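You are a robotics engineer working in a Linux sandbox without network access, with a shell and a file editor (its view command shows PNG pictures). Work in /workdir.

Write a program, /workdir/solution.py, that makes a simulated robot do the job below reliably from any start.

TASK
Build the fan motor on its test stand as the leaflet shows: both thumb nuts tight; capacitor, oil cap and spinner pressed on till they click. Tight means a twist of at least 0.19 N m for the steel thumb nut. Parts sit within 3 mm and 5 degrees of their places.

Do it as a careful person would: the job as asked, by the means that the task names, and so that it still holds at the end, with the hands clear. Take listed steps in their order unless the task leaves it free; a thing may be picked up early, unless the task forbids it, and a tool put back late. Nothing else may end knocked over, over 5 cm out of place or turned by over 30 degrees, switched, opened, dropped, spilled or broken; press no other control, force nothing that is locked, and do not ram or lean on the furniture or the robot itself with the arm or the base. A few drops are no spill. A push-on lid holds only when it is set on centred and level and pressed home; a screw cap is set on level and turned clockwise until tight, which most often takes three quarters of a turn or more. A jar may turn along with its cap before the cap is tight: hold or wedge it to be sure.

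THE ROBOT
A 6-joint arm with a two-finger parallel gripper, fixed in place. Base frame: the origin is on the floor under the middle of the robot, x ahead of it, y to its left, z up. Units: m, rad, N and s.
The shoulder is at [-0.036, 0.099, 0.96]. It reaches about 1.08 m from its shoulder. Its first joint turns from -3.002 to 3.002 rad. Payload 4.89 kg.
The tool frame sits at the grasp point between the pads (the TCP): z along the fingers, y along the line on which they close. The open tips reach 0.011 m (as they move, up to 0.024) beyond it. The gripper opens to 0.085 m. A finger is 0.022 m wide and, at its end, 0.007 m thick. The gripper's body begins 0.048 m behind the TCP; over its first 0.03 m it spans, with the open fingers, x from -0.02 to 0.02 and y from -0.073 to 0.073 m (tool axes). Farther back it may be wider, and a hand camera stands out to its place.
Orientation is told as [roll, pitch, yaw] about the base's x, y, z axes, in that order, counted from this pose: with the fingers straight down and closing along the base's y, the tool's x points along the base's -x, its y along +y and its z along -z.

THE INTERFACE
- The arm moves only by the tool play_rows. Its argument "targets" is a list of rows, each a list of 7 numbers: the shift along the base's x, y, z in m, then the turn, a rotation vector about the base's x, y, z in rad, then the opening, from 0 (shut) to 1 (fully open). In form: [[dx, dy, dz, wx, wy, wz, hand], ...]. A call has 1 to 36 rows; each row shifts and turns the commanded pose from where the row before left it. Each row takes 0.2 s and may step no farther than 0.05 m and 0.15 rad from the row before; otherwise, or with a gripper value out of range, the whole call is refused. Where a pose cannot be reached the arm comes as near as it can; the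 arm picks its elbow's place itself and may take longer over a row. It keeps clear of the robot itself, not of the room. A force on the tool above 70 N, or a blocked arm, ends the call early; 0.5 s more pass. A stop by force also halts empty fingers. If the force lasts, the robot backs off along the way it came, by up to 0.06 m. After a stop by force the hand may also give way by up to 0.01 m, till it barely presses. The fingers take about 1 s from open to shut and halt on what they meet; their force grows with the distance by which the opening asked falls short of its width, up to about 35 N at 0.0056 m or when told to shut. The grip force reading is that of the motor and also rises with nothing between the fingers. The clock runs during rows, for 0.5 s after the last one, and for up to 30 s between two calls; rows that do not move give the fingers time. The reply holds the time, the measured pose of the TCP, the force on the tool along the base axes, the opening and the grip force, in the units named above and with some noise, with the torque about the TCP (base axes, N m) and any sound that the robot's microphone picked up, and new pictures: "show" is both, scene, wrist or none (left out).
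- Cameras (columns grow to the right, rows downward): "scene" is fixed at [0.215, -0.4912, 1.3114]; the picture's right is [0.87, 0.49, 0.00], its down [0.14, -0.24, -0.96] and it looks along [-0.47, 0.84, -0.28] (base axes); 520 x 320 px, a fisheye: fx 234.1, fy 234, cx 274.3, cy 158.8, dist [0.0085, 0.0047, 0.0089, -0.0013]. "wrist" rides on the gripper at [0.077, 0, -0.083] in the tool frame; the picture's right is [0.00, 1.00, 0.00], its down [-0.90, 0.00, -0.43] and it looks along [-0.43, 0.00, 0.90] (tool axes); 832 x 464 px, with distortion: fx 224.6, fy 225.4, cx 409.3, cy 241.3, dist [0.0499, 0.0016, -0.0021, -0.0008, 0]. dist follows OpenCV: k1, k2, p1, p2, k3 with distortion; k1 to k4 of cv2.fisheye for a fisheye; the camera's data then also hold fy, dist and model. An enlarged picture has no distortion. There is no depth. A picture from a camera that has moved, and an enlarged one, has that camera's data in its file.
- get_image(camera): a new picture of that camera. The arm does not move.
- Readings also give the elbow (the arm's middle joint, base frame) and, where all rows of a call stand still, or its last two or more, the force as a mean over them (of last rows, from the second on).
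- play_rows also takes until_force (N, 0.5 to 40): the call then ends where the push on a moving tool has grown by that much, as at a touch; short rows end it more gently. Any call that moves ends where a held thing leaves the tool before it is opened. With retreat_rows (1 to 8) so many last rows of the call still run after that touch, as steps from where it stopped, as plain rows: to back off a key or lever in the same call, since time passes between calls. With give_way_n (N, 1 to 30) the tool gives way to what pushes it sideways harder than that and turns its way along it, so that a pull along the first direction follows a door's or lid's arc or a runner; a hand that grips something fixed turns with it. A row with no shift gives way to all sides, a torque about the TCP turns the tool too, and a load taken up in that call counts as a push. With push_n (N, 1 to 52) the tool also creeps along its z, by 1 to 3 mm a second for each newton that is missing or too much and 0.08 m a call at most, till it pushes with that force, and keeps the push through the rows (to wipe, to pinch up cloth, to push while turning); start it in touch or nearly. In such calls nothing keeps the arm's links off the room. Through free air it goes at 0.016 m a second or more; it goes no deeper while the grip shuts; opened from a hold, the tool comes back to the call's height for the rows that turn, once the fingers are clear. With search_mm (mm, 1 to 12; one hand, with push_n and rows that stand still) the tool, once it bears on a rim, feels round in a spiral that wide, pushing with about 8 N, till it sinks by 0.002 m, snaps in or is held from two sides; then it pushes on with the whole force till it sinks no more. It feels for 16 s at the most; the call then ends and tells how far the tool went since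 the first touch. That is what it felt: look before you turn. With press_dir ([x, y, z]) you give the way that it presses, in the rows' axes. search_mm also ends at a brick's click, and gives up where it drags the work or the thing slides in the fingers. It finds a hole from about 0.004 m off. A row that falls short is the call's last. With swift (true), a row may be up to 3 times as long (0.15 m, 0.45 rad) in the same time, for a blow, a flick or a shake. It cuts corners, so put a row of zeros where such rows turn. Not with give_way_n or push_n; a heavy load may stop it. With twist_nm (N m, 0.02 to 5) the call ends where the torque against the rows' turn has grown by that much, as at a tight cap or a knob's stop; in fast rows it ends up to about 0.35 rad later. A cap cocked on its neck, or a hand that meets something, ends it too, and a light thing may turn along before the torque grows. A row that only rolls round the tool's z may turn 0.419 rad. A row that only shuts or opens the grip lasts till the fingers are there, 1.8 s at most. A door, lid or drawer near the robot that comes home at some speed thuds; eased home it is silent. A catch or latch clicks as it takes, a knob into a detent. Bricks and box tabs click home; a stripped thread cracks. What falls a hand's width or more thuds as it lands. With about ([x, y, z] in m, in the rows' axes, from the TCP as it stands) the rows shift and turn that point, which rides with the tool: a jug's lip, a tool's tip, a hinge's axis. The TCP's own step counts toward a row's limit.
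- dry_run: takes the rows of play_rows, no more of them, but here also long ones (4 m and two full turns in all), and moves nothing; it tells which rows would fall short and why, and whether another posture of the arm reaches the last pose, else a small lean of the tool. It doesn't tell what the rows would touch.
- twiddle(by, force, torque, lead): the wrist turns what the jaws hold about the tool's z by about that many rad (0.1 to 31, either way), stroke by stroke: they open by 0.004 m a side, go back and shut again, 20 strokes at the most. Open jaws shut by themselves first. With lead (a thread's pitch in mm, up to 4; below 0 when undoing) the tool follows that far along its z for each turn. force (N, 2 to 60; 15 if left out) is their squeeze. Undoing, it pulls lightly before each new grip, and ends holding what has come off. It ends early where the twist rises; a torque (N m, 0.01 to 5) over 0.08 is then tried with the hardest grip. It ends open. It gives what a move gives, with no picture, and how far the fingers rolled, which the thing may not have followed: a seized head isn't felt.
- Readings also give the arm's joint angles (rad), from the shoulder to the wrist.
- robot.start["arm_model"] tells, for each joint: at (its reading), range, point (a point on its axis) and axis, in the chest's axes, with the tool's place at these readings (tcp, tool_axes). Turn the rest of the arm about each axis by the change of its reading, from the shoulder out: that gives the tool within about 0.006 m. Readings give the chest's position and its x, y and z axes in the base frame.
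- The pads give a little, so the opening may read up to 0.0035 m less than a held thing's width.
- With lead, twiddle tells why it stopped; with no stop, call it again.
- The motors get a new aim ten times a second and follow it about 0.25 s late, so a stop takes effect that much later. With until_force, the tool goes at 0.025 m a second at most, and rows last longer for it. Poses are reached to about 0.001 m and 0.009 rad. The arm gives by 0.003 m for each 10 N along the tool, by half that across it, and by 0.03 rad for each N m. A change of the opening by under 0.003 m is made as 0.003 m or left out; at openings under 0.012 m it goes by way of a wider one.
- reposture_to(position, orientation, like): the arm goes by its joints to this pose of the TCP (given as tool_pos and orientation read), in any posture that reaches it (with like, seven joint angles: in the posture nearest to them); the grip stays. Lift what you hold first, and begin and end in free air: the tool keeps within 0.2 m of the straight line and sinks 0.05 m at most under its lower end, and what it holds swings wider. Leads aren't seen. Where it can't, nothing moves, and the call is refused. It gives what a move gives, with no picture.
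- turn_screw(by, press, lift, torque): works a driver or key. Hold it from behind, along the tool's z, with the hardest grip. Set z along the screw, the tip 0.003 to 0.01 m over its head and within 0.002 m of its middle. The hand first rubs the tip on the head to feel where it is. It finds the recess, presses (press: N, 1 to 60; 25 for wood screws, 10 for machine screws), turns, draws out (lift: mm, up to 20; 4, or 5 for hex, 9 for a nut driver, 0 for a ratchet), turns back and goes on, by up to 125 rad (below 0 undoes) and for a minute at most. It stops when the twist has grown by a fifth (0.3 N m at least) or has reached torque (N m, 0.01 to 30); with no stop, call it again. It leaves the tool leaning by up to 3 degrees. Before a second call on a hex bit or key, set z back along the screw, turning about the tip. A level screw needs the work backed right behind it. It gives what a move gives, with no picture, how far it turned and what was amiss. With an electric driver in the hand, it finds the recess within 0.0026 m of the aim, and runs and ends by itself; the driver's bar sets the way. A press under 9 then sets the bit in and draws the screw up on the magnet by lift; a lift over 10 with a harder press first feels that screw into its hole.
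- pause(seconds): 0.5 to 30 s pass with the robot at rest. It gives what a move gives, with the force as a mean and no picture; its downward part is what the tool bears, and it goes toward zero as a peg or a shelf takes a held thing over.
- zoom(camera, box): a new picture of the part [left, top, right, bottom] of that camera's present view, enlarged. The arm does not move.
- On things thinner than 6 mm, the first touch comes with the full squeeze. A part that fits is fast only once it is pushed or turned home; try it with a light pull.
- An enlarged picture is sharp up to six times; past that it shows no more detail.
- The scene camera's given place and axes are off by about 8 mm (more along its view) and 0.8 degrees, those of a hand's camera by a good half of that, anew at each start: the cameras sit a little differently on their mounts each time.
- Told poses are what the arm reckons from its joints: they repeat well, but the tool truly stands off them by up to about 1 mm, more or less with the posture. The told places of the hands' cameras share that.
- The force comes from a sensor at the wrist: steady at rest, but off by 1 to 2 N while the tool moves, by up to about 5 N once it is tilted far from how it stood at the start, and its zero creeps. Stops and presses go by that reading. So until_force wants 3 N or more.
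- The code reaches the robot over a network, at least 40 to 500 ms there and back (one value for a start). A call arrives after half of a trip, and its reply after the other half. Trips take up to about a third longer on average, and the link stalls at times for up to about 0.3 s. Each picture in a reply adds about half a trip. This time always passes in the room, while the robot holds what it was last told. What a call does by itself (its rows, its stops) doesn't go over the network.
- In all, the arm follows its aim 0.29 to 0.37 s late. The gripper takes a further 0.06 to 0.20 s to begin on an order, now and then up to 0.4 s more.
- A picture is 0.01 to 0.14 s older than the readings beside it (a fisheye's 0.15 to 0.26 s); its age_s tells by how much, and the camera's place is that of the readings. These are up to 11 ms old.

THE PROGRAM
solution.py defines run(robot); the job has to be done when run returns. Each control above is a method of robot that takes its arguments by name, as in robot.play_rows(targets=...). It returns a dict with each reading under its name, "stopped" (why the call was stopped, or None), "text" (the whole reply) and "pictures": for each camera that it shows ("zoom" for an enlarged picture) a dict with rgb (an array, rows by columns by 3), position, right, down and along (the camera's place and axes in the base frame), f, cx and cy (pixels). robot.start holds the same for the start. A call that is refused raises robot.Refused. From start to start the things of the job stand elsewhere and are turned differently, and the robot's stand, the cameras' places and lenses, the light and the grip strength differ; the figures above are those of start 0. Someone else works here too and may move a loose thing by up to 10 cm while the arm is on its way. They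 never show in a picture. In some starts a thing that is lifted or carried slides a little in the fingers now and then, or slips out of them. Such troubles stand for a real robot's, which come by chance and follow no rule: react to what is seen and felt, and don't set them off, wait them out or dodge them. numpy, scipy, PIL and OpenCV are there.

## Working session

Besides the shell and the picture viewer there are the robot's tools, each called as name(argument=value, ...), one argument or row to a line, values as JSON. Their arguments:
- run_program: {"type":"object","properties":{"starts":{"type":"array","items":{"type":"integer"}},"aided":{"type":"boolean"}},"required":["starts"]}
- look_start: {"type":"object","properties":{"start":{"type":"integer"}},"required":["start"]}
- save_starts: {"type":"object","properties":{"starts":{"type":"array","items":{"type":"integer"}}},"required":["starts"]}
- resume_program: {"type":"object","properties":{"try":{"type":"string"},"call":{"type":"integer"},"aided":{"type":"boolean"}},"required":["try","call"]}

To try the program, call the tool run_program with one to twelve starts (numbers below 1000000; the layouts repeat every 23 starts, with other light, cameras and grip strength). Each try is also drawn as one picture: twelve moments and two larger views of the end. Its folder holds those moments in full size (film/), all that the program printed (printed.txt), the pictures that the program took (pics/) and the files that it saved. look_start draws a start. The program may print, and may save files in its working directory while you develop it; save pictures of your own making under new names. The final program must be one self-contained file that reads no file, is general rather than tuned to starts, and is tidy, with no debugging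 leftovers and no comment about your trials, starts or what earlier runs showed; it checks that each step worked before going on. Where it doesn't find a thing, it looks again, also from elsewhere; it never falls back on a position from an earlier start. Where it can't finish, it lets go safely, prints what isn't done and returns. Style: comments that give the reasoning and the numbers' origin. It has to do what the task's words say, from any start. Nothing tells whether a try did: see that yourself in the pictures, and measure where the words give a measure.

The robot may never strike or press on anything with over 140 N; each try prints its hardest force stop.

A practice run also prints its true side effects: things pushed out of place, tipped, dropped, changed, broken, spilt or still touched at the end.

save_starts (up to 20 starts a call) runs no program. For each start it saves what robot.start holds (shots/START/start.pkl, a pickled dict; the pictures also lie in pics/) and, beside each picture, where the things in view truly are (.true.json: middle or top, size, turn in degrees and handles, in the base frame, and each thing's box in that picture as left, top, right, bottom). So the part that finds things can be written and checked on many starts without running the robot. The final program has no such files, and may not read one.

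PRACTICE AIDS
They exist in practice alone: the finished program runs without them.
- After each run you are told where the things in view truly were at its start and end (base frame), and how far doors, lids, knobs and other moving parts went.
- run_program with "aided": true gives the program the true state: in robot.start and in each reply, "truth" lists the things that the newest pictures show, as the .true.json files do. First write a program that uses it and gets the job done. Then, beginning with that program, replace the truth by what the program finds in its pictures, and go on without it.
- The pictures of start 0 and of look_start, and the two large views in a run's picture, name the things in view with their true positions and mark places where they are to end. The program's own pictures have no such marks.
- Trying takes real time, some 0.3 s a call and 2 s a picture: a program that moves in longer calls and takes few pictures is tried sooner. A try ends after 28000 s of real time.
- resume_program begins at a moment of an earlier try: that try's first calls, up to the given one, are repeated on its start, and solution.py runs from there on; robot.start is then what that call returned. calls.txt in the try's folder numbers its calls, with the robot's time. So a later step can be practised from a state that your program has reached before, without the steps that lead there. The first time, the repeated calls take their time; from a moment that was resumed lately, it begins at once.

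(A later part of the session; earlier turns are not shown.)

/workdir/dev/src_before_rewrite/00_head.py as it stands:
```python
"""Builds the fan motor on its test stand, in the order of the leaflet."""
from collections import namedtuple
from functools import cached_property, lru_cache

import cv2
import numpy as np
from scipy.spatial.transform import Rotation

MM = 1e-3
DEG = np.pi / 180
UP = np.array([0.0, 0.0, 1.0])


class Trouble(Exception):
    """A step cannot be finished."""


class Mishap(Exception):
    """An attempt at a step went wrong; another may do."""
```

```bash
cd /workdir && ls && wc -l src/* && cat build.sh && cat src/60_room.py
```

```text
build.sh
dev
pics
runs
shots
solution.py
src
start0
tab.py
tr.sh
    22 src/00_head.py
    74 src/10_geom.py
   155 src/20_arm.py
   179 src/30_camera.py
   283 src/40_shape.py
   113 src/50_parts.py
   288 src/55_find.py
   322 src/60_room.py
    42 src/70_steps.py
   257 src/80_workplace.py
   148 src/85_carry.py
   295 src/90_build.py
  2178 total
#!/bin/bash
# usage: build.sh [extra dev files]
cd /workdir; cat src/*.py "$@" > solution.py
# --------------------------------------------------------- room for the hand

class Hand:
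    """The hand in the tool frame, with its fingers anywhere between two openings (mm).

    Sizes of fingers and palm are those of the robot's description; links, camera and the
    housings behind them were measured in pictures of the hand.
    """

    def __init__(self, narrow, wide):
        def pair(depth, inner, outer, low, high):
            outline = octagon(depth, outer - inner)
            return [(outline + (0, side * (inner + outer) / 2), low, high) for side in (-1, 1)]

        front, back = tip_reach(np.array([narrow, wide]) * MM) / MM
        inner, outer = narrow / 2, wide / 2
        self.fingers = Shape(blocks=pair(22, inner, outer + 7.5, back - 9, front)
                             + pair(22, inner, outer + 14, back - 38, back - 9))
        self.body = Shape([(0, 0, 38, -200, -92)], pair(40, inner + 2, outer + 33, -48, back - 38) + [
            (octagon(40, 132 + wide / 4), -92, -48), (octagon(25, 28) + (-42.5, 0), -119, -83),
            (octagon(64, 28) + (68, 0), -115, -83)])
        corners = [[*corner, front * MM] for block in self.fingers.blocks[:2] for corner in block[0]]
        # Lots of points, each with the step in Terrain.MARGINS that it starts at. The few
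        # corners of the tips come first, since they rule out most poses.
        self.lots = [(np.array(corners), 0), (self.fingers.cover(4 * MM), 0), (self.body.cover(10 * MM), 2)]


hand_of = lru_cache(maxsize=None)(Hand)
ANY_HAND = Hand(0, FULL_OPENING / MM)


class Ground:
    """The bench without the kit: its height with what stands on it, and where it is bare."""

    def __init__(self, kin, search, middle):
        self.level, views = search.bench, search.views
        self.grid = grid = Grid(middle - 0.62, middle + 0.62, 1.5 * MM)

        def agreed(mask_of, least_width):
            masks = [np.uint8(mask_of(view, search.paint[view])) for view in views]
            cells = np.uint8(search.share(masks, self.level, grid) > 0.5)
            cells = cv2.morphologyEx(cells, cv2.MORPH_CLOSE, disc(4))
            return cv2.morphologyEx(cells, cv2.MORPH_OPEN, disc(least_width / 2 / grid.cell))

        # The leaflet and the old fan's housing are brighter in all colours than wood is in red.
        bright = 0.85 * np.median([np.median(view.rgb[..., 0]) for view in views])
        tall = agreed(lambda v, paint: search.backdrop[v] & ~paint["teal"] & (v.rgb.min(2) > bright), 0.012)
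        boxes = agreed(lambda v, paint: search.backdrop[v] & paint["red"], 0.03)
        self.bare = agreed(lambda v, paint: paint["wood"], 0.02)
        # Seen from the robot, tall things hide all behind their foot. Behind it they are taken
        # to rise like the leaflet, which leans back by 20 degrees and is 0.26 m high.
        polar = dict(center=tuple(grid.cells(kin.base)), maxRadius=1000)
        tall, bare = (cv2.warpPolar(mask, (1000, 3600), flags=cv2.WARP_FILL_OUTLIERS, **polar)
                      for mask in (tall, self.bare))
        behind = np.maximum.accumulate(tall & (np.cumsum(bare, 1) > 60), 1)
        # The leaflet's dark drawings leave gaps of up to 6 degrees.
        behind = np.cumsum(cv2.morphologyEx(behind, cv2.MORPH_CLOSE, np.ones((61, 1))), 1) * grid.cell
        rise = cv2.warpPolar(np.float32(np.minimum(behind / np.tan(20 * DEG), 0.28)), grid.shape[::-1],
                             flags=cv2.WARP_INVERSE_MAP | cv2.WARP_FILL_OUTLIERS, **polar)
        self.top = np.float32(self.level + np.maximum(rise, 0.06 * boxes))


class Terrain:
    """The height of everything on the bench, cell by cell. All counts as solid down to the
    bench, so from a pose that has room the way straight up is free as well."""

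    MARGINS = np.array([1.5, 3, 4.5, 7.5, 10.5, 15]) * MM    # sideways
    HEADROOM = np.array([0.4, 1.5, 2, 2.5, 4, 6]) * MM       # and upward, with each of them
    JOINT = 0.058                                            # radius of the wrist's housings

    def __init__(self, kin, ground, things):
        self.kin, self.ground, self.grid, self.top = kin, ground, ground.grid, ground.top.copy()
        for thing in things:
            skin = thing.skin
            np.maximum.at(self.top.ravel(), self.index(skin), skin[:, 2])
        self.top = cv2.morphologyEx(self.top, cv2.MORPH_CLOSE, np.ones((3, 3)))
        self.limits = [(cv2.dilate(self.top, disc(round(margin / self.grid.cell))) + headroom).ravel()
                       for margin, headroom in zip(self.MARGINS, self.HEADROOM)]
        span = 2 * int(self.JOINT / self.grid.cell) + 1
        self.joint_limit = cv2.dilate(self.top, np.ones((span, span))).ravel() + self.JOINT

    def index(self, points):
        rows, columns = self.grid.shape
        u, v = (np.clip((points[..., k] - self.grid.origin[k]) / self.grid.cell + 0.5, 0, size - 1)
                .astype(int) for k, size in enumerate((columns, rows)))
        return v * columns + u

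    def room(self, poses, lots):
        """For each tool pose, how many of four growing margins hand and arm keep."""
        centre, wrist, beside, elbow = self.kin.solve(poses)[2]
        joints = np.stack([centre, wrist, (wrist + beside) / 2]
                          + [beside + k * (elbow - beside) for k in (0, 0.2, 0.4)], 1)
        room = 4 * (joints[..., 2] > self.joint_limit[self.index(joints)]).all(1)
        # This is the planner's inner loop: single precision, and straight into cell numbers.
        rows, columns = self.grid.shape
        to_cells = np.diag([1 / self.grid.cell] * 2 + [1, 1]) @ shift(*(self.grid.cell / 2 - self.grid.origin))
        placing = np.float32(np.swapaxes(to_cells @ poses, 0, 1)[:3])
        for points, first in lots:
            alive, points = np.flatnonzero(room), np.float32(np.c_[points, np.ones(len(points))].T)
            for chunk in np.array_split(alive, len(alive) * points.shape[1] // 50000 + 1):
                u, v, z = placing[:, chunk] @ points
                cells = np.int32(v.clip(0, rows - 1)) * columns + np.int32(u.clip(0, columns - 1))
                for level in (3, 2, 1, 0):
                    hit = (z <= self.limits[first + level].take(cells)).any(1)
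                    chunk, z, cells = chunk[hit], z[hit], cells[hit]
                    room[chunk] = np.minimum(room[chunk], level)
        return room

    def rate(self, poses, lots, rise, budget=np.inf):
        """The cost of tool poses: infinite where they collide, where the arm cannot also reach so
        far above them, or beyond a budget. One unit is a slight drawback, five a grave one."""
        flat = poses.reshape(-1, 4, 4)
        budget = np.broadcast_to(budget, poses.shape[:-2]).ravel()
        lean = angle(flat[:, :3, 2], -UP)
        cost = np.where(lean < 72 * DEG, 1.5 * (lean / (45 * DEG)) ** 3, np.inf)
        fit = np.flatnonzero(cost < budget)
        raised = shift(z=rise) @ flat[fit]
        joints, left, _ = self.kin.solve(raised)
        cost[fit] += np.where(self.kin.reaches(flat[fit]) & self.kin.reaches(raised),
                              0.2 * abs(joints[:, 5]) + 2 * np.maximum(1 - left / 0.025, 0), np.inf)
        fit = cost < budget
        cost[fit] += np.array([np.inf, 4, 1.5, 0.5, 0])[self.room(flat[fit], lots)]
        return np.where(fit, cost, np.inf).reshape(poses.shape[:-2])

    def free_spots(self, radius, count=4):
        """Bare places in easy reach where a part may be put down, with their costs."""
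        flat = self.ground.bare & (self.top < self.ground.level + 3 * MM)
        free = cv2.distanceTransform(flat, cv2.DIST_L2, 5)[::6, ::6].ravel() * self.grid.cell
        spots = self.grid.points(np.argwhere(np.ones_like(flat[::6, ::6]))[:, ::-1] * 6, self.ground.level)
        reach = np.linalg.norm((spots - self.kin.base)[:, :2], axis=1)
        cost = np.where(free > radius + 0.02, 25 * np.maximum(0.11 - free, 0) + 8 * abs(reach - 0.72), np.inf)
        chosen = []
        while len(chosen) < count and cost.min() < 4:
            chosen.append((spots[cost.argmin()], cost.min()))
            cost[np.linalg.norm(spots - chosen[-1][0], axis=1) < 0.08] = np.inf
        return chosen


# -------------------------------------------------------------------- grasps

GAP = 3.5    # mm between an open pad and the part


class Grip:
    """A way to pinch a part, in mm: across its y between two heights, where it is so wide and
    flat for such a length; or, endwise, across its z on faces of that width.

    give: how far a soft part is squashed. cost: as in Terrain.rate.
    """

    def __init__(self, kind, width, low, high, length=0, give=0, endwise=False, cost=0):
        self.kind, self.length, self.endwise, self.cost = kind, length, endwise, cost
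        self.face = 0.7 * np.array([width, width]) if endwise else np.array([length, high - low])
        self.frame = pose(turn([np.pi / 2 * endwise, 0, 0]), (low + high) / 2 * MM * UP)
        width = high - low if endwise else width
        self.span = (width - give, width + 2 * GAP)
        self.width, self.opening = width * MM, (width + 2 * GAP) * MM
        # Only when told to shut do the fingers press with their whole force.
        self.shut = (width - give) * MM if give else 0.0

    @property
    def hand(self):
        return hand_of(*self.span)

    def squash(self, opening):
        """How the part is deformed between the pads, which sink into a soft one by 0.5 mm."""
        narrowed = min((opening + 0.5 * MM) / self.width, 1) if self.shut else 1
        return self.frame @ np.diag([1, narrowed, 1, 1]) @ inv(self.frame)

    @cached_property
    def grasps(self):
        """Tool poses in the part's frame and their costs, best first."""
        pitches = np.array([0, 6, 12, 18, 25, 32, 40, 48, 55, 62, 68, 75, 90, 105, 120, 135, 150, 165])
        pitches = np.r_[pitches, -pitches[1:], 180] if self.kind.folds or not self.endwise else [0, 180]
        pitch, aside, depth = (v.ravel() for v in np.meshgrid(
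            np.multiply(pitches, DEG), np.arange(-12, 13, 3.0), np.arange(-15, 22, 1.0)))
        axes = turn(np.outer(np.pi - pitch, [0, 1, 0]))
        tips = aside[:, None] * axes[..., 0] + depth[:, None] * axes[..., 2]
        # Where the face meets the pad, which is 22 wide and 37 long.
        across, up = (9j, 13j) if self.face[0] else (1j, 41j)
        face = np.mgrid[-0.5:0.5:across, 0:1, -0.5:0.5:up].reshape(3, -1).T * np.insert(self.face, 1, 0)
        x, z = (axes[..., k] @ face.T - reach[:, None] for k, reach in ((0, aside), (2, depth)))
        met = (abs(x) < 11) & (z < 0) & (z > -37)
        overlap = np.where(met, face[:, 2], -99).max(1) - np.where(met, face[:, 2], 99).min(1)
        off = abs(np.sum(x * met, 1)) / np.maximum(met.sum(1), 1)
        cost = (self.cost + 0.4 * (min(self.face[1], 13) - np.minimum(overlap, 13))
                + np.interp(off, [0, 7.5, 10], [0, 0.9, 4]) + 0.8 * abs(pitch) * (not self.endwise)
                + 0.03 * (abs(aside) + abs(depth - self.face[1] / 2)))
        if self.shut:
            # Pads that barely overlap a soft part may ride up over its edge.
            cost += 7 * np.maximum(5.2 - overlap, 0)
        good = (overlap >= 3.2) & (off < 10) & (z.max(1) > -self.face[1] - 6) & (z.min(1) < -3)
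        grasps = self.frame @ pose(axes[good], tips[good] * MM) @ shift(z=-tip_reach(self.width))
        # What hangs behind the fingers cannot be seen by the hand camera.
        cost = cost[good] + 80 * np.maximum(-at(inv(grasps), self.kind.shape.middle)[:, 0] - 8 * MM, 0)
        if self.endwise or self.kind.folds and not self.length:
            # The hand may come round the other way, and on a round hub from any side.
            turns = [pose(turn([np.pi, 0, 0]), 2 * self.frame[:3, 3])] if self.endwise else spin(
                np.arange(45, 360 / self.kind.folds, 45) * DEG)
            grasps = np.vstack([grasps] + [T @ grasps for T in turns])
            cost = np.tile(cost, len(turns) + 1)
        order = np.argsort(cost)
        return grasps[order], cost[order]

    def fits(self, grasps):
        """Whether the hand meets the part with the pads' faces only."""
        hand = hand_of(self.width / MM + 1, self.span[1])
        skin = apply(inv(grasps), self.kind.shape.sparse)
        return ~(hand.fingers.contains(skin, 0.3 * MM) | hand.body.contains(skin, 2 * MM)).any(-1)


NUT_GRIP = Grip(NUT, 25, 8, 19)
GRIPS = (
    Grip(CAPACITOR, 26, 1, 39), Grip(CAPACITOR, 26, 0, 40, endwise=True),
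    Grip(MOUNT, 18, 0, 14, give=4.5), Grip(MOUNT, 18, 0, 14, give=4, endwise=True),
    Grip(REAR, 36, 0, 6, length=88), Grip(REAR, 24, 6, 12, cost=2), Grip(REAR, 24, 0, 12, endwise=True, cost=3),
    Grip(BEARING, 15.6, 0, 14), Grip(BEARING, 15.6, 0, 14, endwise=True),
    Grip(FELT, 28, 0, 7, give=4), Grip(STATOR, 58, 7, 25, length=56),
    Grip(ROTOR, 5.4, 81, 120), Grip(ROTOR, 7.6, 43, 81), Grip(ROTOR, 37.2, 19, 43),
    Grip(SPACER, 14.2, 0, 11), Grip(SPACER, 14.2, 0, 11, endwise=True),
    Grip(FRONT, 36, 15, 21, length=88), Grip(FRONT, 24, 21, 27, cost=2),
    Grip(FRONT, 24, 15, 27, endwise=True, cost=3),
    NUT_GRIP, Grip(NUT, 14, 0, 19, endwise=True),
    Grip(CAP, 34.3, 0, 17), Grip(FAN, 30, 0, 28), Grip(SPINNER, 22, 0, 11.5))

Move = namedtuple("Move", "cost price grip start pick goal place")


def likenesses(kind, flips=False):
    """The moves that leave a part looking the same."""
    turns = spin(np.linspace(0, 2 * np.pi, kind.folds or 24, endpoint=False))
    if flips and kind.reversible:
        return np.vstack([turns, turns @ pose(turn([np.pi, 0, 0]), kind.shape.height * UP)])
    return turns


def way_out(tool):
    """The steepest way up that runs along the pads, so that open fingers leave a part untouched."""
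    closing = tool[..., :3, 1]
    return unit(UP - closing * closing[..., 2:])


def best_move(terrain, thing, goals, rise, shunned=()):
    """The best way to take a thing to one of some (poses, cost) goals in one grasp, or None.

    The arm must reach so far above the goal, too. Picks like the shunned ones are avoided.
    """
    def rate(poses, grip, rise, budget):
        slant = abs(poses[..., 2, 1])
        cost = terrain.rate(poses, grip.hand.lots, rise, budget - 6 * slant) + 6 * slant
        askew = np.isfinite(cost) & (slant > 0.1)
        backed = pose(p=0.02 * way_out(poses[askew])) @ poses[askew]
        cost[askew] += np.where(terrain.room(backed, grip.hand.lots) > 0, 0, np.inf)
        return cost

    starts = thing.pose @ likenesses(thing.kind, flips=True)
    ends = np.vstack([poses for poses, _ in goals])
    prices = np.concatenate([[price] * len(poses) for poses, price in goals])[:, None]
    best = None
    for grip in (grip for grip in GRIPS if grip.kind is thing.kind):
        for first in range(0, len(grip.grasps[0]), 40):
            grasps, cost = (v[first:first + 40] for v in grip.grasps)
            # Gains of less than a fifth of a unit are not worth the search.
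            budget = (best.cost - 0.2 if best else np.inf) - cost
            if budget[0] < prices.min():
                break
            picks = starts[:, None] @ grasps
            taking = rate(picks, grip, 0.035, budget - prices.min())
            for tried in shunned:
                taking += 3 * (np.linalg.norm(picks[..., :3, :3] - tried[:3, :3], axis=(2, 3)) < 0.6)
            usable = np.flatnonzero(np.isfinite(taking).any(0))
            giving = prices + rate(ends[:, None] @ grasps[usable], grip, rise,
                                   budget[usable] - taking[:, usable].min(0) - prices)
            total = cost[usable] + taking[:, usable].min(0) + giving.min(0)
            for n in total.argsort():
                if total[n] < (best.cost if best else np.inf) and grip.fits(grasps[usable[n]]):
                    k = usable[n]
                    i, j = taking[:, k].argmin(), giving[:, n].argmin()
                    best = Move(total[n], prices[j, 0], grip, starts[i], picks[i, k], ends[j], ends[j] @ grasps[k])
    return best


def stopovers(terrain, thing):
    """Poses in which a part may be put down to be taken anew, with their costs."""
    kind, goals = thing.kind, []
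    yaws = spin(np.arange(0, 360, 15) * DEG)
    for spot, cost in terrain.free_spots(kind.shape.radius):
        attitudes = [] if kind is ROTOR else [(yaws, 0)]
        if not kind.folds and kind.shape.height < 21 * MM:
            # A squat part topples beyond some 45 degrees, so from 25 it settles on its foot.
            attitudes += [(yaws @ pose(turn([0, side * 25 * DEG, 0])), 1.5) for side in (-1, 1)]
        for aside in (-45, 0, 45):
            # Failing that it may lie with its top toward the robot, where a leaning hand comes from.
            facing = terrain.kin.azimuth(spot) + np.pi + aside * DEG
            lying = (spin(facing - np.arctan2(*thing.pose[1::-1, 2])) @ thing.pose if kind.folds
                     else pose(frame(heading(facing), UP)))
            attitudes.append((lying @ likenesses(kind), 6 + abs(aside) / 45))
        if np.linalg.norm((thing.centre - spot)[:2]) > 0.1:
            # Or it is only brought out into the open, as it lies.
            attitudes.append((yaws @ thing.pose, 14))
        for poses, price in attitudes:
            foot = at(poses, kind.shape.middle)
            foot[:, 2] = apply(poses[0], kind.shape.sparse)[:, 2].min()
            goals.append((pose(p=spot - foot) @ poses, cost + price))
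    return goals


def plan(terrain, thing, goals, rise, shunned=()):
    """The next move toward some goals, and whether it gets there; else it is a stopover."""
    direct = best_move(terrain, thing, goals, rise, shunned)
    # A part whose tilt cannot be seen well is first stood on the bench, which sets it upright.
    sure = thing.kind.vague < 5 * DEG or angle(thing.pose[:3, 2], UP) < 1 * DEG
    if direct and direct.cost < 9 and sure:
        return direct, True
    stop = best_move(terrain, thing, stopovers(terrain, thing), 0.03, shunned)
    if stop and direct and sure:
        onward = best_move(terrain, Thing(thing.kind, stop.goal), goals, rise)
        if not onward or stop.cost - stop.price + onward.cost > direct.cost:
            stop = None
    return (stop, False) if stop else (direct, True)
```

```bash
cd /workdir && cat src/00_head.py src/10_geom.py src/20_arm.py src/50_parts.py src/70_steps.py
```

```text
"""Builds the fan motor on its test stand, in the order of the leaflet."""
from collections import namedtuple
from contextlib import suppress
from functools import cached_property, lru_cache

import cv2
import numpy as np
from scipy.spatial.transform import Rotation

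MM = 1e-3
DEG = np.pi / 180
UP = np.array([0.0, 0.0, 1.0])


class Trouble(Exception):
    """A step cannot be finished."""


class Mishap(Exception):
    """An attempt at a step went wrong; another may do."""


# ------------------------------------------------------------------ geometry
# Poses are 4 x 4 matrices. Most functions take stacks of them as well.

def unit(v):
    v = np.asarray(v, float)
    return v / np.maximum(np.linalg.norm(v, axis=-1, keepdims=True), 1e-12)


def dot(a, b):
    return np.sum(a * b, axis=-1)


def angle(a, b):
    return np.arccos(np.clip(dot(unit(a), unit(b)), -1, 1))


def heading(azimuth):
    return np.stack([np.cos(azimuth), np.sin(azimuth), 0 * np.asarray(azimuth)], -1)


def pose(R=None, p=(0, 0, 0)):
    R = np.eye(3) if R is None else np.asarray(R)
    p = np.asarray(p, float)
    T = np.zeros(np.broadcast_shapes(R.shape[:-2], p.shape[:-1]) + (4, 4))
    T[..., :3, :3], T[..., :3, 3], T[..., 3, 3] = R, p, 1
    return T


def turn(rotvec):
    return Rotation.from_rotvec(rotvec).as_matrix()


def spin(yaw):
    return pose(turn(np.multiply.outer(yaw, UP)))


def shift(x=0.0, y=0.0, z=0.0):
    return pose(p=(x, y, z))


def inv(T):
    return np.linalg.inv(T)


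def apply(T, points):
    return points @ np.swapaxes(T[..., :3, :3], -1, -2) + T[..., None, :3, 3]


def at(T, point):
    return T[..., :3, :3] @ np.asarray(point, float) + T[..., :3, 3]


def frame(z, x):
    """The rotation with this z axis whose x axis is nearest to x."""
    z = unit(z)
    y = unit(np.cross(z, x))
    return np.stack(np.broadcast_arrays(np.cross(y, z), y, z), -1)


def swing(a, b):
    """The smallest rotation that takes direction a to direction b."""
    return turn(unit(np.cross(a, b)) * angle(a, b)[..., None])


def rotvec(R):
    return Rotation.from_matrix(R).as_rotvec()


def tool_axes(yaw, lean=0.0, toward=None):
    """Fingers down and the camera looking toward yaw, then leant toward an azimuth."""
    side = heading((yaw if toward is None else toward) - np.pi / 2)
    return turn(side * lean) @ frame(-UP, -heading(yaw))


# ------------------------------------------------------------------- the arm

FULL_OPENING = 0.0852
STIFFNESS = 3800    # N/m: how hard the arm resists being pushed aside
# The hand camera's nominal pose on the tool, from the robot's description.
CAMERA = pose(frame([-0.43, 0, 0.9016], [0, 1, 0]), [0.077, 0, -0.083])


def tip_reach(opening):
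    """How far the finger tips stand beyond the TCP: they swing on 57 mm links."""
    return np.interp(opening, [0.02, 0.038, 0.05, 0.06, 0.073, FULL_OPENING],
                     [0.0244, 0.0231, 0.0213, 0.0192, 0.0156, 0.0111])


class Kinematics:
    """Closed-form inverse kinematics for the elbow-up, wrist-down posture."""

    def __init__(self, start):
        model = start["arm_model"]
        point = np.array(model["point"]) + start["chest position"]
        axis = np.array(model["axis"])
        tcp = np.array(model["tcp"]) + start["chest position"]
        self.base = point[0]
        self.upper, self.fore = (np.linalg.norm(np.cross(point[k + 1] - point[k], axis[1]))
                                 for k in (2, 3))
        self.offset = (tcp - self.base) @ axis[1]
        self.wrist = abs((tcp - point[4]) @ axis[5])
        self.hand = (tcp - point[5]) @ axis[6]
        self.limits = np.array(model["range"])[[0, 1, 3, 4, 5, 6]]

    def solve(self, T):
        """Joint angles, the reach to spare (m), and the hand's, wrist's and elbow's joints."""
        z = T[..., :3, 2]
        centre = T[..., :3, 3] - self.hand * z
        rel = centre - self.base
        q1 = np.arctan2(rel[..., 1], rel[..., 0]) - np.arcsin(
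            np.minimum(self.offset / np.hypot(rel[..., 0], rel[..., 1]), 1))
        out, side = heading(q1), heading(q1 + np.pi / 2)
        back = unit(np.cross(side, z))
        wrist = centre + self.wrist * back
        r, h = dot(wrist - self.base, out), wrist[..., 2] - self.base[2]
        a, b = self.upper, self.fore
        q3 = np.arccos(np.clip((r * r + h * h - a * a - b * b) / (2 * a * b), -1, 1))
        q2 = np.arctan2(r, h) - np.arctan2(b * np.sin(q3), a + b * np.cos(q3))
        q4 = q2 + q3 + np.arctan2(-back[..., 2], -dot(back, out))
        q6 = np.arctan2(dot(T[..., :3, 0], np.cross(z, back)), dot(T[..., :3, 0], back))
        elbow = self.base + a * (np.sin(q2)[..., None] * out + np.cos(q2)[..., None] * UP)
        joints = np.stack([q1, q2, q3, q4, angle(side, z), q6], -1)
        return joints, a + b - np.hypot(r, h), (centre, wrist, wrist - self.offset * side, elbow)

    def reaches(self, T, spare=0.004):
        joints, left, _ = self.solve(T)
        inside = (joints > self.limits[:, 0] + 0.06) & (joints < self.limits[:, 1] - 0.12)
        return inside.all(-1) & (left > spare) & (np.sin(joints[..., 4]) > 0.4)

    def with_roll(self, p, z, roll):
        """The tool pose at p that points along z with the last joint at this angle."""
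        T = pose(frame(z, np.array([1.0, 0.0, 0.0])), p)
        return T @ spin(roll - self.solve(T)[0][..., 5])

    def drawn_in(self, T, spare=0.006):
        """The same pose, moved toward the shoulder as far as it is out of reach."""
        T = T.copy()
        for _ in range(4):
            lack = np.maximum(spare - self.solve(T)[1], 0)
            T[..., :3, 3] -= 1.1 * lack[..., None] * unit((T[..., :3, 3] - self.base) * [1, 1, 0])
        return T

    def between(self, A, B, step=0.04, swivel=0.12):
        """Poses from A to B; the last joint runs evenly, so it never crosses its stop."""
        roll_a, roll_b = self.solve(A)[0][5], self.solve(B)[0][5]
        sweep = np.hypot(angle(A[:3, 2], B[:3, 2]), roll_b - roll_a)
        span = np.linalg.norm(B[:3, 3] - A[:3, 3])
        count = int(np.ceil(max(span / step, (sweep + 1.6 * span) / swivel, 1e-6)))
        k = np.arange(1, count + 1)[:, None] / count
        path = self.with_roll(A[:3, 3] * (1 - k) + B[:3, 3] * k, A[:3, 2] * (1 - k) + B[:3, 2] * k,
                              roll_a + k[:, 0] * (roll_b - roll_a))
        path[:-1] = self.drawn_in(path[:-1], min(0.006, self.solve(A)[1], self.solve(B)[1]))
        return path

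    def azimuth(self, point):
        rel = np.asarray(point)[..., :2] - self.base[:2]
        return np.arctan2(rel[..., 1], rel[..., 0])


class Arm:
    """Moves the tool. Every move starts from the measured pose, so errors never add up."""

    def __init__(self, robot):
        self.robot = robot
        self.kin = Kinematics(robot.start)
        self.reading = robot.start
        self.opening = FULL_OPENING
        self.clicks = 0

    @property
    def tool(self):
        turned = Rotation.from_euler("xyz", self.reading["orientation"]).as_matrix()
        return pose(turned @ np.diag([-1.0, 1.0, -1.0]), self.reading["tool_pos"])

    @property
    def width(self):
        return self.reading["width"]

    @property
    def force(self):
        return np.array(self.reading["force"])

    def load(self, point):
        """The force on the tool, and the torque on it about a point."""
        return np.array([self.force, self.reading["wrist_torque"] + np.cross(self.tool[:3, 3] - point, self.force)])

    def row(self, step=(0, 0, 0), swivel=(0, 0, 0)):
        return [*map(float, step), *map(float, swivel), float(min(self.opening / FULL_OPENING, 1))]

    def rows(self, path, start=None):
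        rows, last = [], self.tool if start is None else start
        for T in path:
            step, swivel = T[:3, 3] - last[:3, 3], rotvec(T[:3, :3] @ last[:3, :3].T)
            count = 1 + int(max(np.linalg.norm(step) / 0.049, np.linalg.norm(swivel) / 0.148))
            rows += [self.row(step / count, swivel / count)] * count
            last = T
        return rows

    def play(self, rows, **options):
        """Plays rows; tells whether they ran to their end."""
        for k in range(0, len(rows), 36):
            self.reading = self.robot.play_rows(targets=rows[k:k + 36], **options)
            self.clicks += sum(line.startswith("heard") and ("snap" in line or "click" in line)
                               for line in self.reading["text"].splitlines())
            if self.reading["stopped"]:
                return False
        return True

    def follow(self, *stations, step=0.04, **options):
        path, last = [], self.tool
        for T in stations:
            path += list(self.kin.between(last, T, step))
            last = T
        return not path or self.play(self.rows(path) + [self.row()], **options)

    def nudge(self, move):
        return self.follow(pose(p=move) @ self.tool, step=0.006)

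    def lower(self, depth, force):
        """Goes straight down until it meets a force. A stop comes 0.25 s late, so at this
        pace, 4 mm a second, the force overshoots by only some 3 N."""
        count = int(np.ceil(depth / (0.8 * MM)))
        return self.play([self.row(-depth / count * UP)] * count, until_force=force)

    def grip(self, opening):
        self.opening = opening
        self.play([self.row()] * 2)


# ----------------------------------------------------------------- the parts
# Sizes in mm, measured on the parts themselves. Each part's origin is the middle of its foot
# as it sits in the motor, and brackets and stator have their holes on the x axis.

STUDS = (-36, 36)
SOCKET = (64, -40)


class Kind:
    """A kind of part.

    colour, patch: it shows a patch of this colour and radius (mm) around its core.
    clear: the share of its edges that shows at least when it is in plain view.
    folds: it looks the same after a turn about z by 2 pi / folds (0: by any turn).
    reversible: it may go in either way up. fixed: it stands flat on the bench.
    vague: by how many degrees the pictures may mislead about its tilt.
    """

    def __init__(self, name, shape, colour, patch, clear, folds=0, reversible=False, fixed=False,
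                 core=None, vague=2.5):
        self.name, self.shape, self.colour = name, shape, colour
        self.patch, self.clear, self.vague = patch * MM, clear, vague * DEG
        self.folds, self.reversible, self.fixed = folds, reversible, fixed
        self.core = shape.middle if core is None else core * MM * UP
        # Ranges of tilt, in lots; the likelier lots are searched first.
        if fixed:
            lots = [[(0, 0)]]
        elif folds:
            lots = [[(0, 20)], [(20, 60)], [(60, 100)]] + [[(100, 180)]] * (not reversible)
        else:
            lots = [[(0, 0), (0, 180)]]
        self.tilts = [np.array(lot) * DEG for lot in lots]

    def turns(self, least, most):
        """Rotations that cover all tilts between two angles, finely enough for a scan."""
        fine = np.clip(6 * MM / self.shape.radius, 4 * DEG, 15 * DEG)
        step = 1.8 * fine if self.folds else fine
        most = min(most, 90 * DEG) if self.reversible else most
        axes = [np.cos(tilt) * UP + np.sin(tilt) * heading(azimuth)
                for tilt in np.linspace(least, most, int(np.ceil((most - least) / step)) + 1)
                for azimuth in np.linspace(0, 2 * np.pi, int(2 * np.pi * np.sin(tilt) / step) + 1, False)]
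        tilts = swing(UP, np.array(axes) + [1e-6, 0, 0])
        yaws = np.arange(0, 2 * np.pi / self.folds, fine) if self.folds else np.zeros(1)
        return (tilts[:, None] @ spin(yaws)[:, :3, :3]).reshape(-1, 3, 3)


def ring(radius, height, bore):
    return Shape([(0, 0, radius, 0, height)], lines=[circle(bore, 0), circle(bore, height)])


def bracket(plate, posts):
    """A plate 6 thick with a bearing seat on top and a post round each hole."""
    seat = plate + 12
    return Shape([(x, 0, 7, *posts) for x in STUDS] + [(0, 0, 12, plate + 6, seat)],
                 [(octagon(88, 36), plate, plate + 6)],
                 lines=[circle(3.45, z, x) for x in STUDS for z in (0, max(posts[1], plate + 6))]
                 + [circle(8.05, seat), circle(4.7, plate)])


def blade(quarter):
    edge = np.array([(13, 5.6, 5.3), (30, 20.4, 5.7), (47, 34.4, 6.8), (59, 37.2, 7.3),
                     (69.3, 27.6, 4.7), (74.2, 15, 2.5)])
    rim = np.vstack([edge[:1], edge * [1, -1, -1], [(76, 0, 0)], edge[::-1]]) + 10.5 * UP
    return apply(spin(quarter * np.pi / 2), rim)


STAND = Kind("test stand", Shape(
    [(x, 0, 2.9, 13, 103.5) for x in STUDS] + [(*SOCKET, 16.5, 13, 23.8)],
    [(octagon(169.6, 120), 0, 13)], lines=[circle(13.2, 23.8) + [*SOCKET, 0]]),
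    "slate", 60, 0.58, folds=1, fixed=True, core=4)
# The two boards that the parts are laid out on, with their pegs, rails, posts and block.
BOARDS = (
    Kind("stator board", Shape(
        [(x, -100, 2.5, 9, 17) for x in (-90, -30, 30, 90)] + [(x, -35, 7, 9, 15) for x in (-90, -30)],
        [(octagon(240, 249.6), 0, 9)] + [(octagon(8, 50) + (x, -35), 9, 16) for x in (38, 82)]),
        "pine", 90, 0.4, folds=1, fixed=True, core=2),
    Kind("rotor board", Shape(
        [(-90, 0.5, 3, 9, 17), (40, 55.5, 2.7, 9, 19.5)],
        [(octagon(249.6, 269), 0, 9), (octagon(50, 50) + (-90, 76), 9, 30.5)],
        lines=[circle(6.5, 30.5) + (-90, 76, 0)]), "pine", 90, 0.4, folds=1, fixed=True, core=2))
CAPACITOR = Kind("capacitor", Shape(
    [(0, 0, 13, 0.6, 39.3)], lines=[circle(13, 21.6), circle(13, 32), circle(11.1, 39.9)]),
    "blue", 20, 0.62)
MOUNT = Kind("rubber mount", ring(9, 14, 3.4), "grey", 9, 0.7, reversible=True)
REAR = Kind("red bracket", bracket(0, (6, 24)), "red", 30, 0.65, folds=2, core=8)
BEARING = Kind("bearing", ring(7.8, 14, 4.1), "bronze", 8, 0.7, reversible=True)
FELT = Kind("felt ring", ring(14, 7, 8.1), "white", 14, 0.8, reversible=True)
STATOR = Kind("stator", Shape(
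    [(0, 0, 27.7, 0.5, 7), (0, 0, 27.7, 25, 31.5)], [(octagon(86, 58, 15), 7, 25)],
    lines=[circle(3.45, z, x) for x in STUDS for z in (7, 25)] + [circle(21.3, z) for z in (0.5, 31.5)]),
    "copper", 34, 0.55, folds=2, reversible=True, core=20)
ROTOR = Kind("rotor", Shape(
    [(0, 0, 3.6, 0, 19), (0, 0, 18.6, 19, 43), (0, 0, 3.8, 43, 81), (0, 0, 2.7, 81, 120)]),
    "grey", 22, 0.47, core=33)
SPACER = Kind("spacer", ring(7.1, 11, 4.2), "yellow", 8, 0.7, reversible=True)
FRONT = Kind("silver bracket", bracket(15, (0, 15)), "grey", 30, 0.62, folds=2, core=16)
NUT = Kind("thumb nut", Shape(
    [(0, 0, 7, 0, 8), (0, 0, 12.5, 8, 19)], lines=[circle(3.2, 0), circle(3.2, 19)]),
    "grey", 12, 0.68, core=13)
CAP = Kind("oil cap", Shape(
    [(0, 0, 17.15, 0, 17)], lines=[circle(4.8, 17), circle(14.5, 0)]), "grey", 17, 0.75)
FAN = Kind("fan blade", Shape(
    [(0, 0, 15, 0, 28)], lines=[circle(3, 0), circle(3, 28)], sheets=[blade(k) for k in range(4)]),
    "teal", 65, 0.62, folds=4, core=5)
SPINNER = Kind("spinner", Shape(
    [(0, 0, 11, 0, 11.5)], dome=(11, 11.5, 20.3), lines=[circle(3, 0)]), "white", 11, 0.62,
    vague=22)

# The kit in the order of search: bold and plain things first, so that they cannot be taken for others.
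KIT = ((FAN, 1), (REAR, 1), (CAPACITOR, 1), (SPACER, 1), (FELT, 2), (STATOR, 1), (FRONT, 1),
       (CAP, 1), (ROTOR, 1), (NUT, 2), (MOUNT, 2), (SPINNER, 1), (BEARING, 2))


# ---------------------------------------------------------------- the leaflet

class Step:
    """A part and its place on the stand, in mm.

    z: the height of its foot when it is home. entry: the same when it first meets stud, shaft
    or seat. guide: the kind of part that centres it at home. slides: it may be let go this far
    above home, where the hand would meet something, and slides the rest. turns: the last
    stretch, which it is screwed down.
    """

    def __init__(self, kind, z, entry, x=0, y=0, on_shaft=False, guide=None, slides=0, clicks=False, turns=0):
        self.kind, self.on_shaft, self.guide, self.clicks = kind, on_shaft, guide, clicks
        self.place = shift(x * MM, y * MM, z * MM)
        self.rise, self.slides, self.turns = (entry - z) * MM, slides * MM, turns * MM

    def goals(self, stand):
        """Where the part may be let go, with the costs."""
        above = np.linspace(0, self.slides, int(np.ceil(self.slides / (4 * MM))) + 1)
        return [(stand @ self.place @ shift(z=self.turns + z) @ likenesses(self.kind), (z > 0) + 60 * z)
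                for z in above]


ROTOR_STEP = Step(ROTOR, 29.5, 57.5, guide=FELT)
STEPS = (
    Step(CAPACITOR, 13.5, 23.5, *SOCKET, clicks=True),
    *(Step(MOUNT, 13.5, 104, x, slides=16) for x in STUDS),
    Step(REAR, 27.5, 104),
    Step(BEARING, 33.2, 39.5, guide=REAR),
    Step(FELT, 39.5, 47.2, guide=BEARING, slides=2.5),
    Step(STATOR, 45, 97),
    ROTOR_STEP,
    Step(SPACER, 72.5, 150, on_shaft=True, slides=12),
    Step(FRONT, 69.5, 135, on_shaft=True),
    *(Step(NUT, 91, 104, x, turns=5.3) for x in STUDS),
    Step(BEARING, 91, 150, on_shaft=True, guide=FRONT),
    Step(FELT, 97, 150, on_shaft=True, guide=BEARING, slides=2.5),
    Step(CAP, 90.3, 150, on_shaft=True, guide=FELT, clicks=True),
    Step(FAN, 111.2, 150, on_shaft=True, guide=ROTOR),
    Step(SPINNER, 141, 150, on_shaft=True, guide=ROTOR, clicks=True))
```

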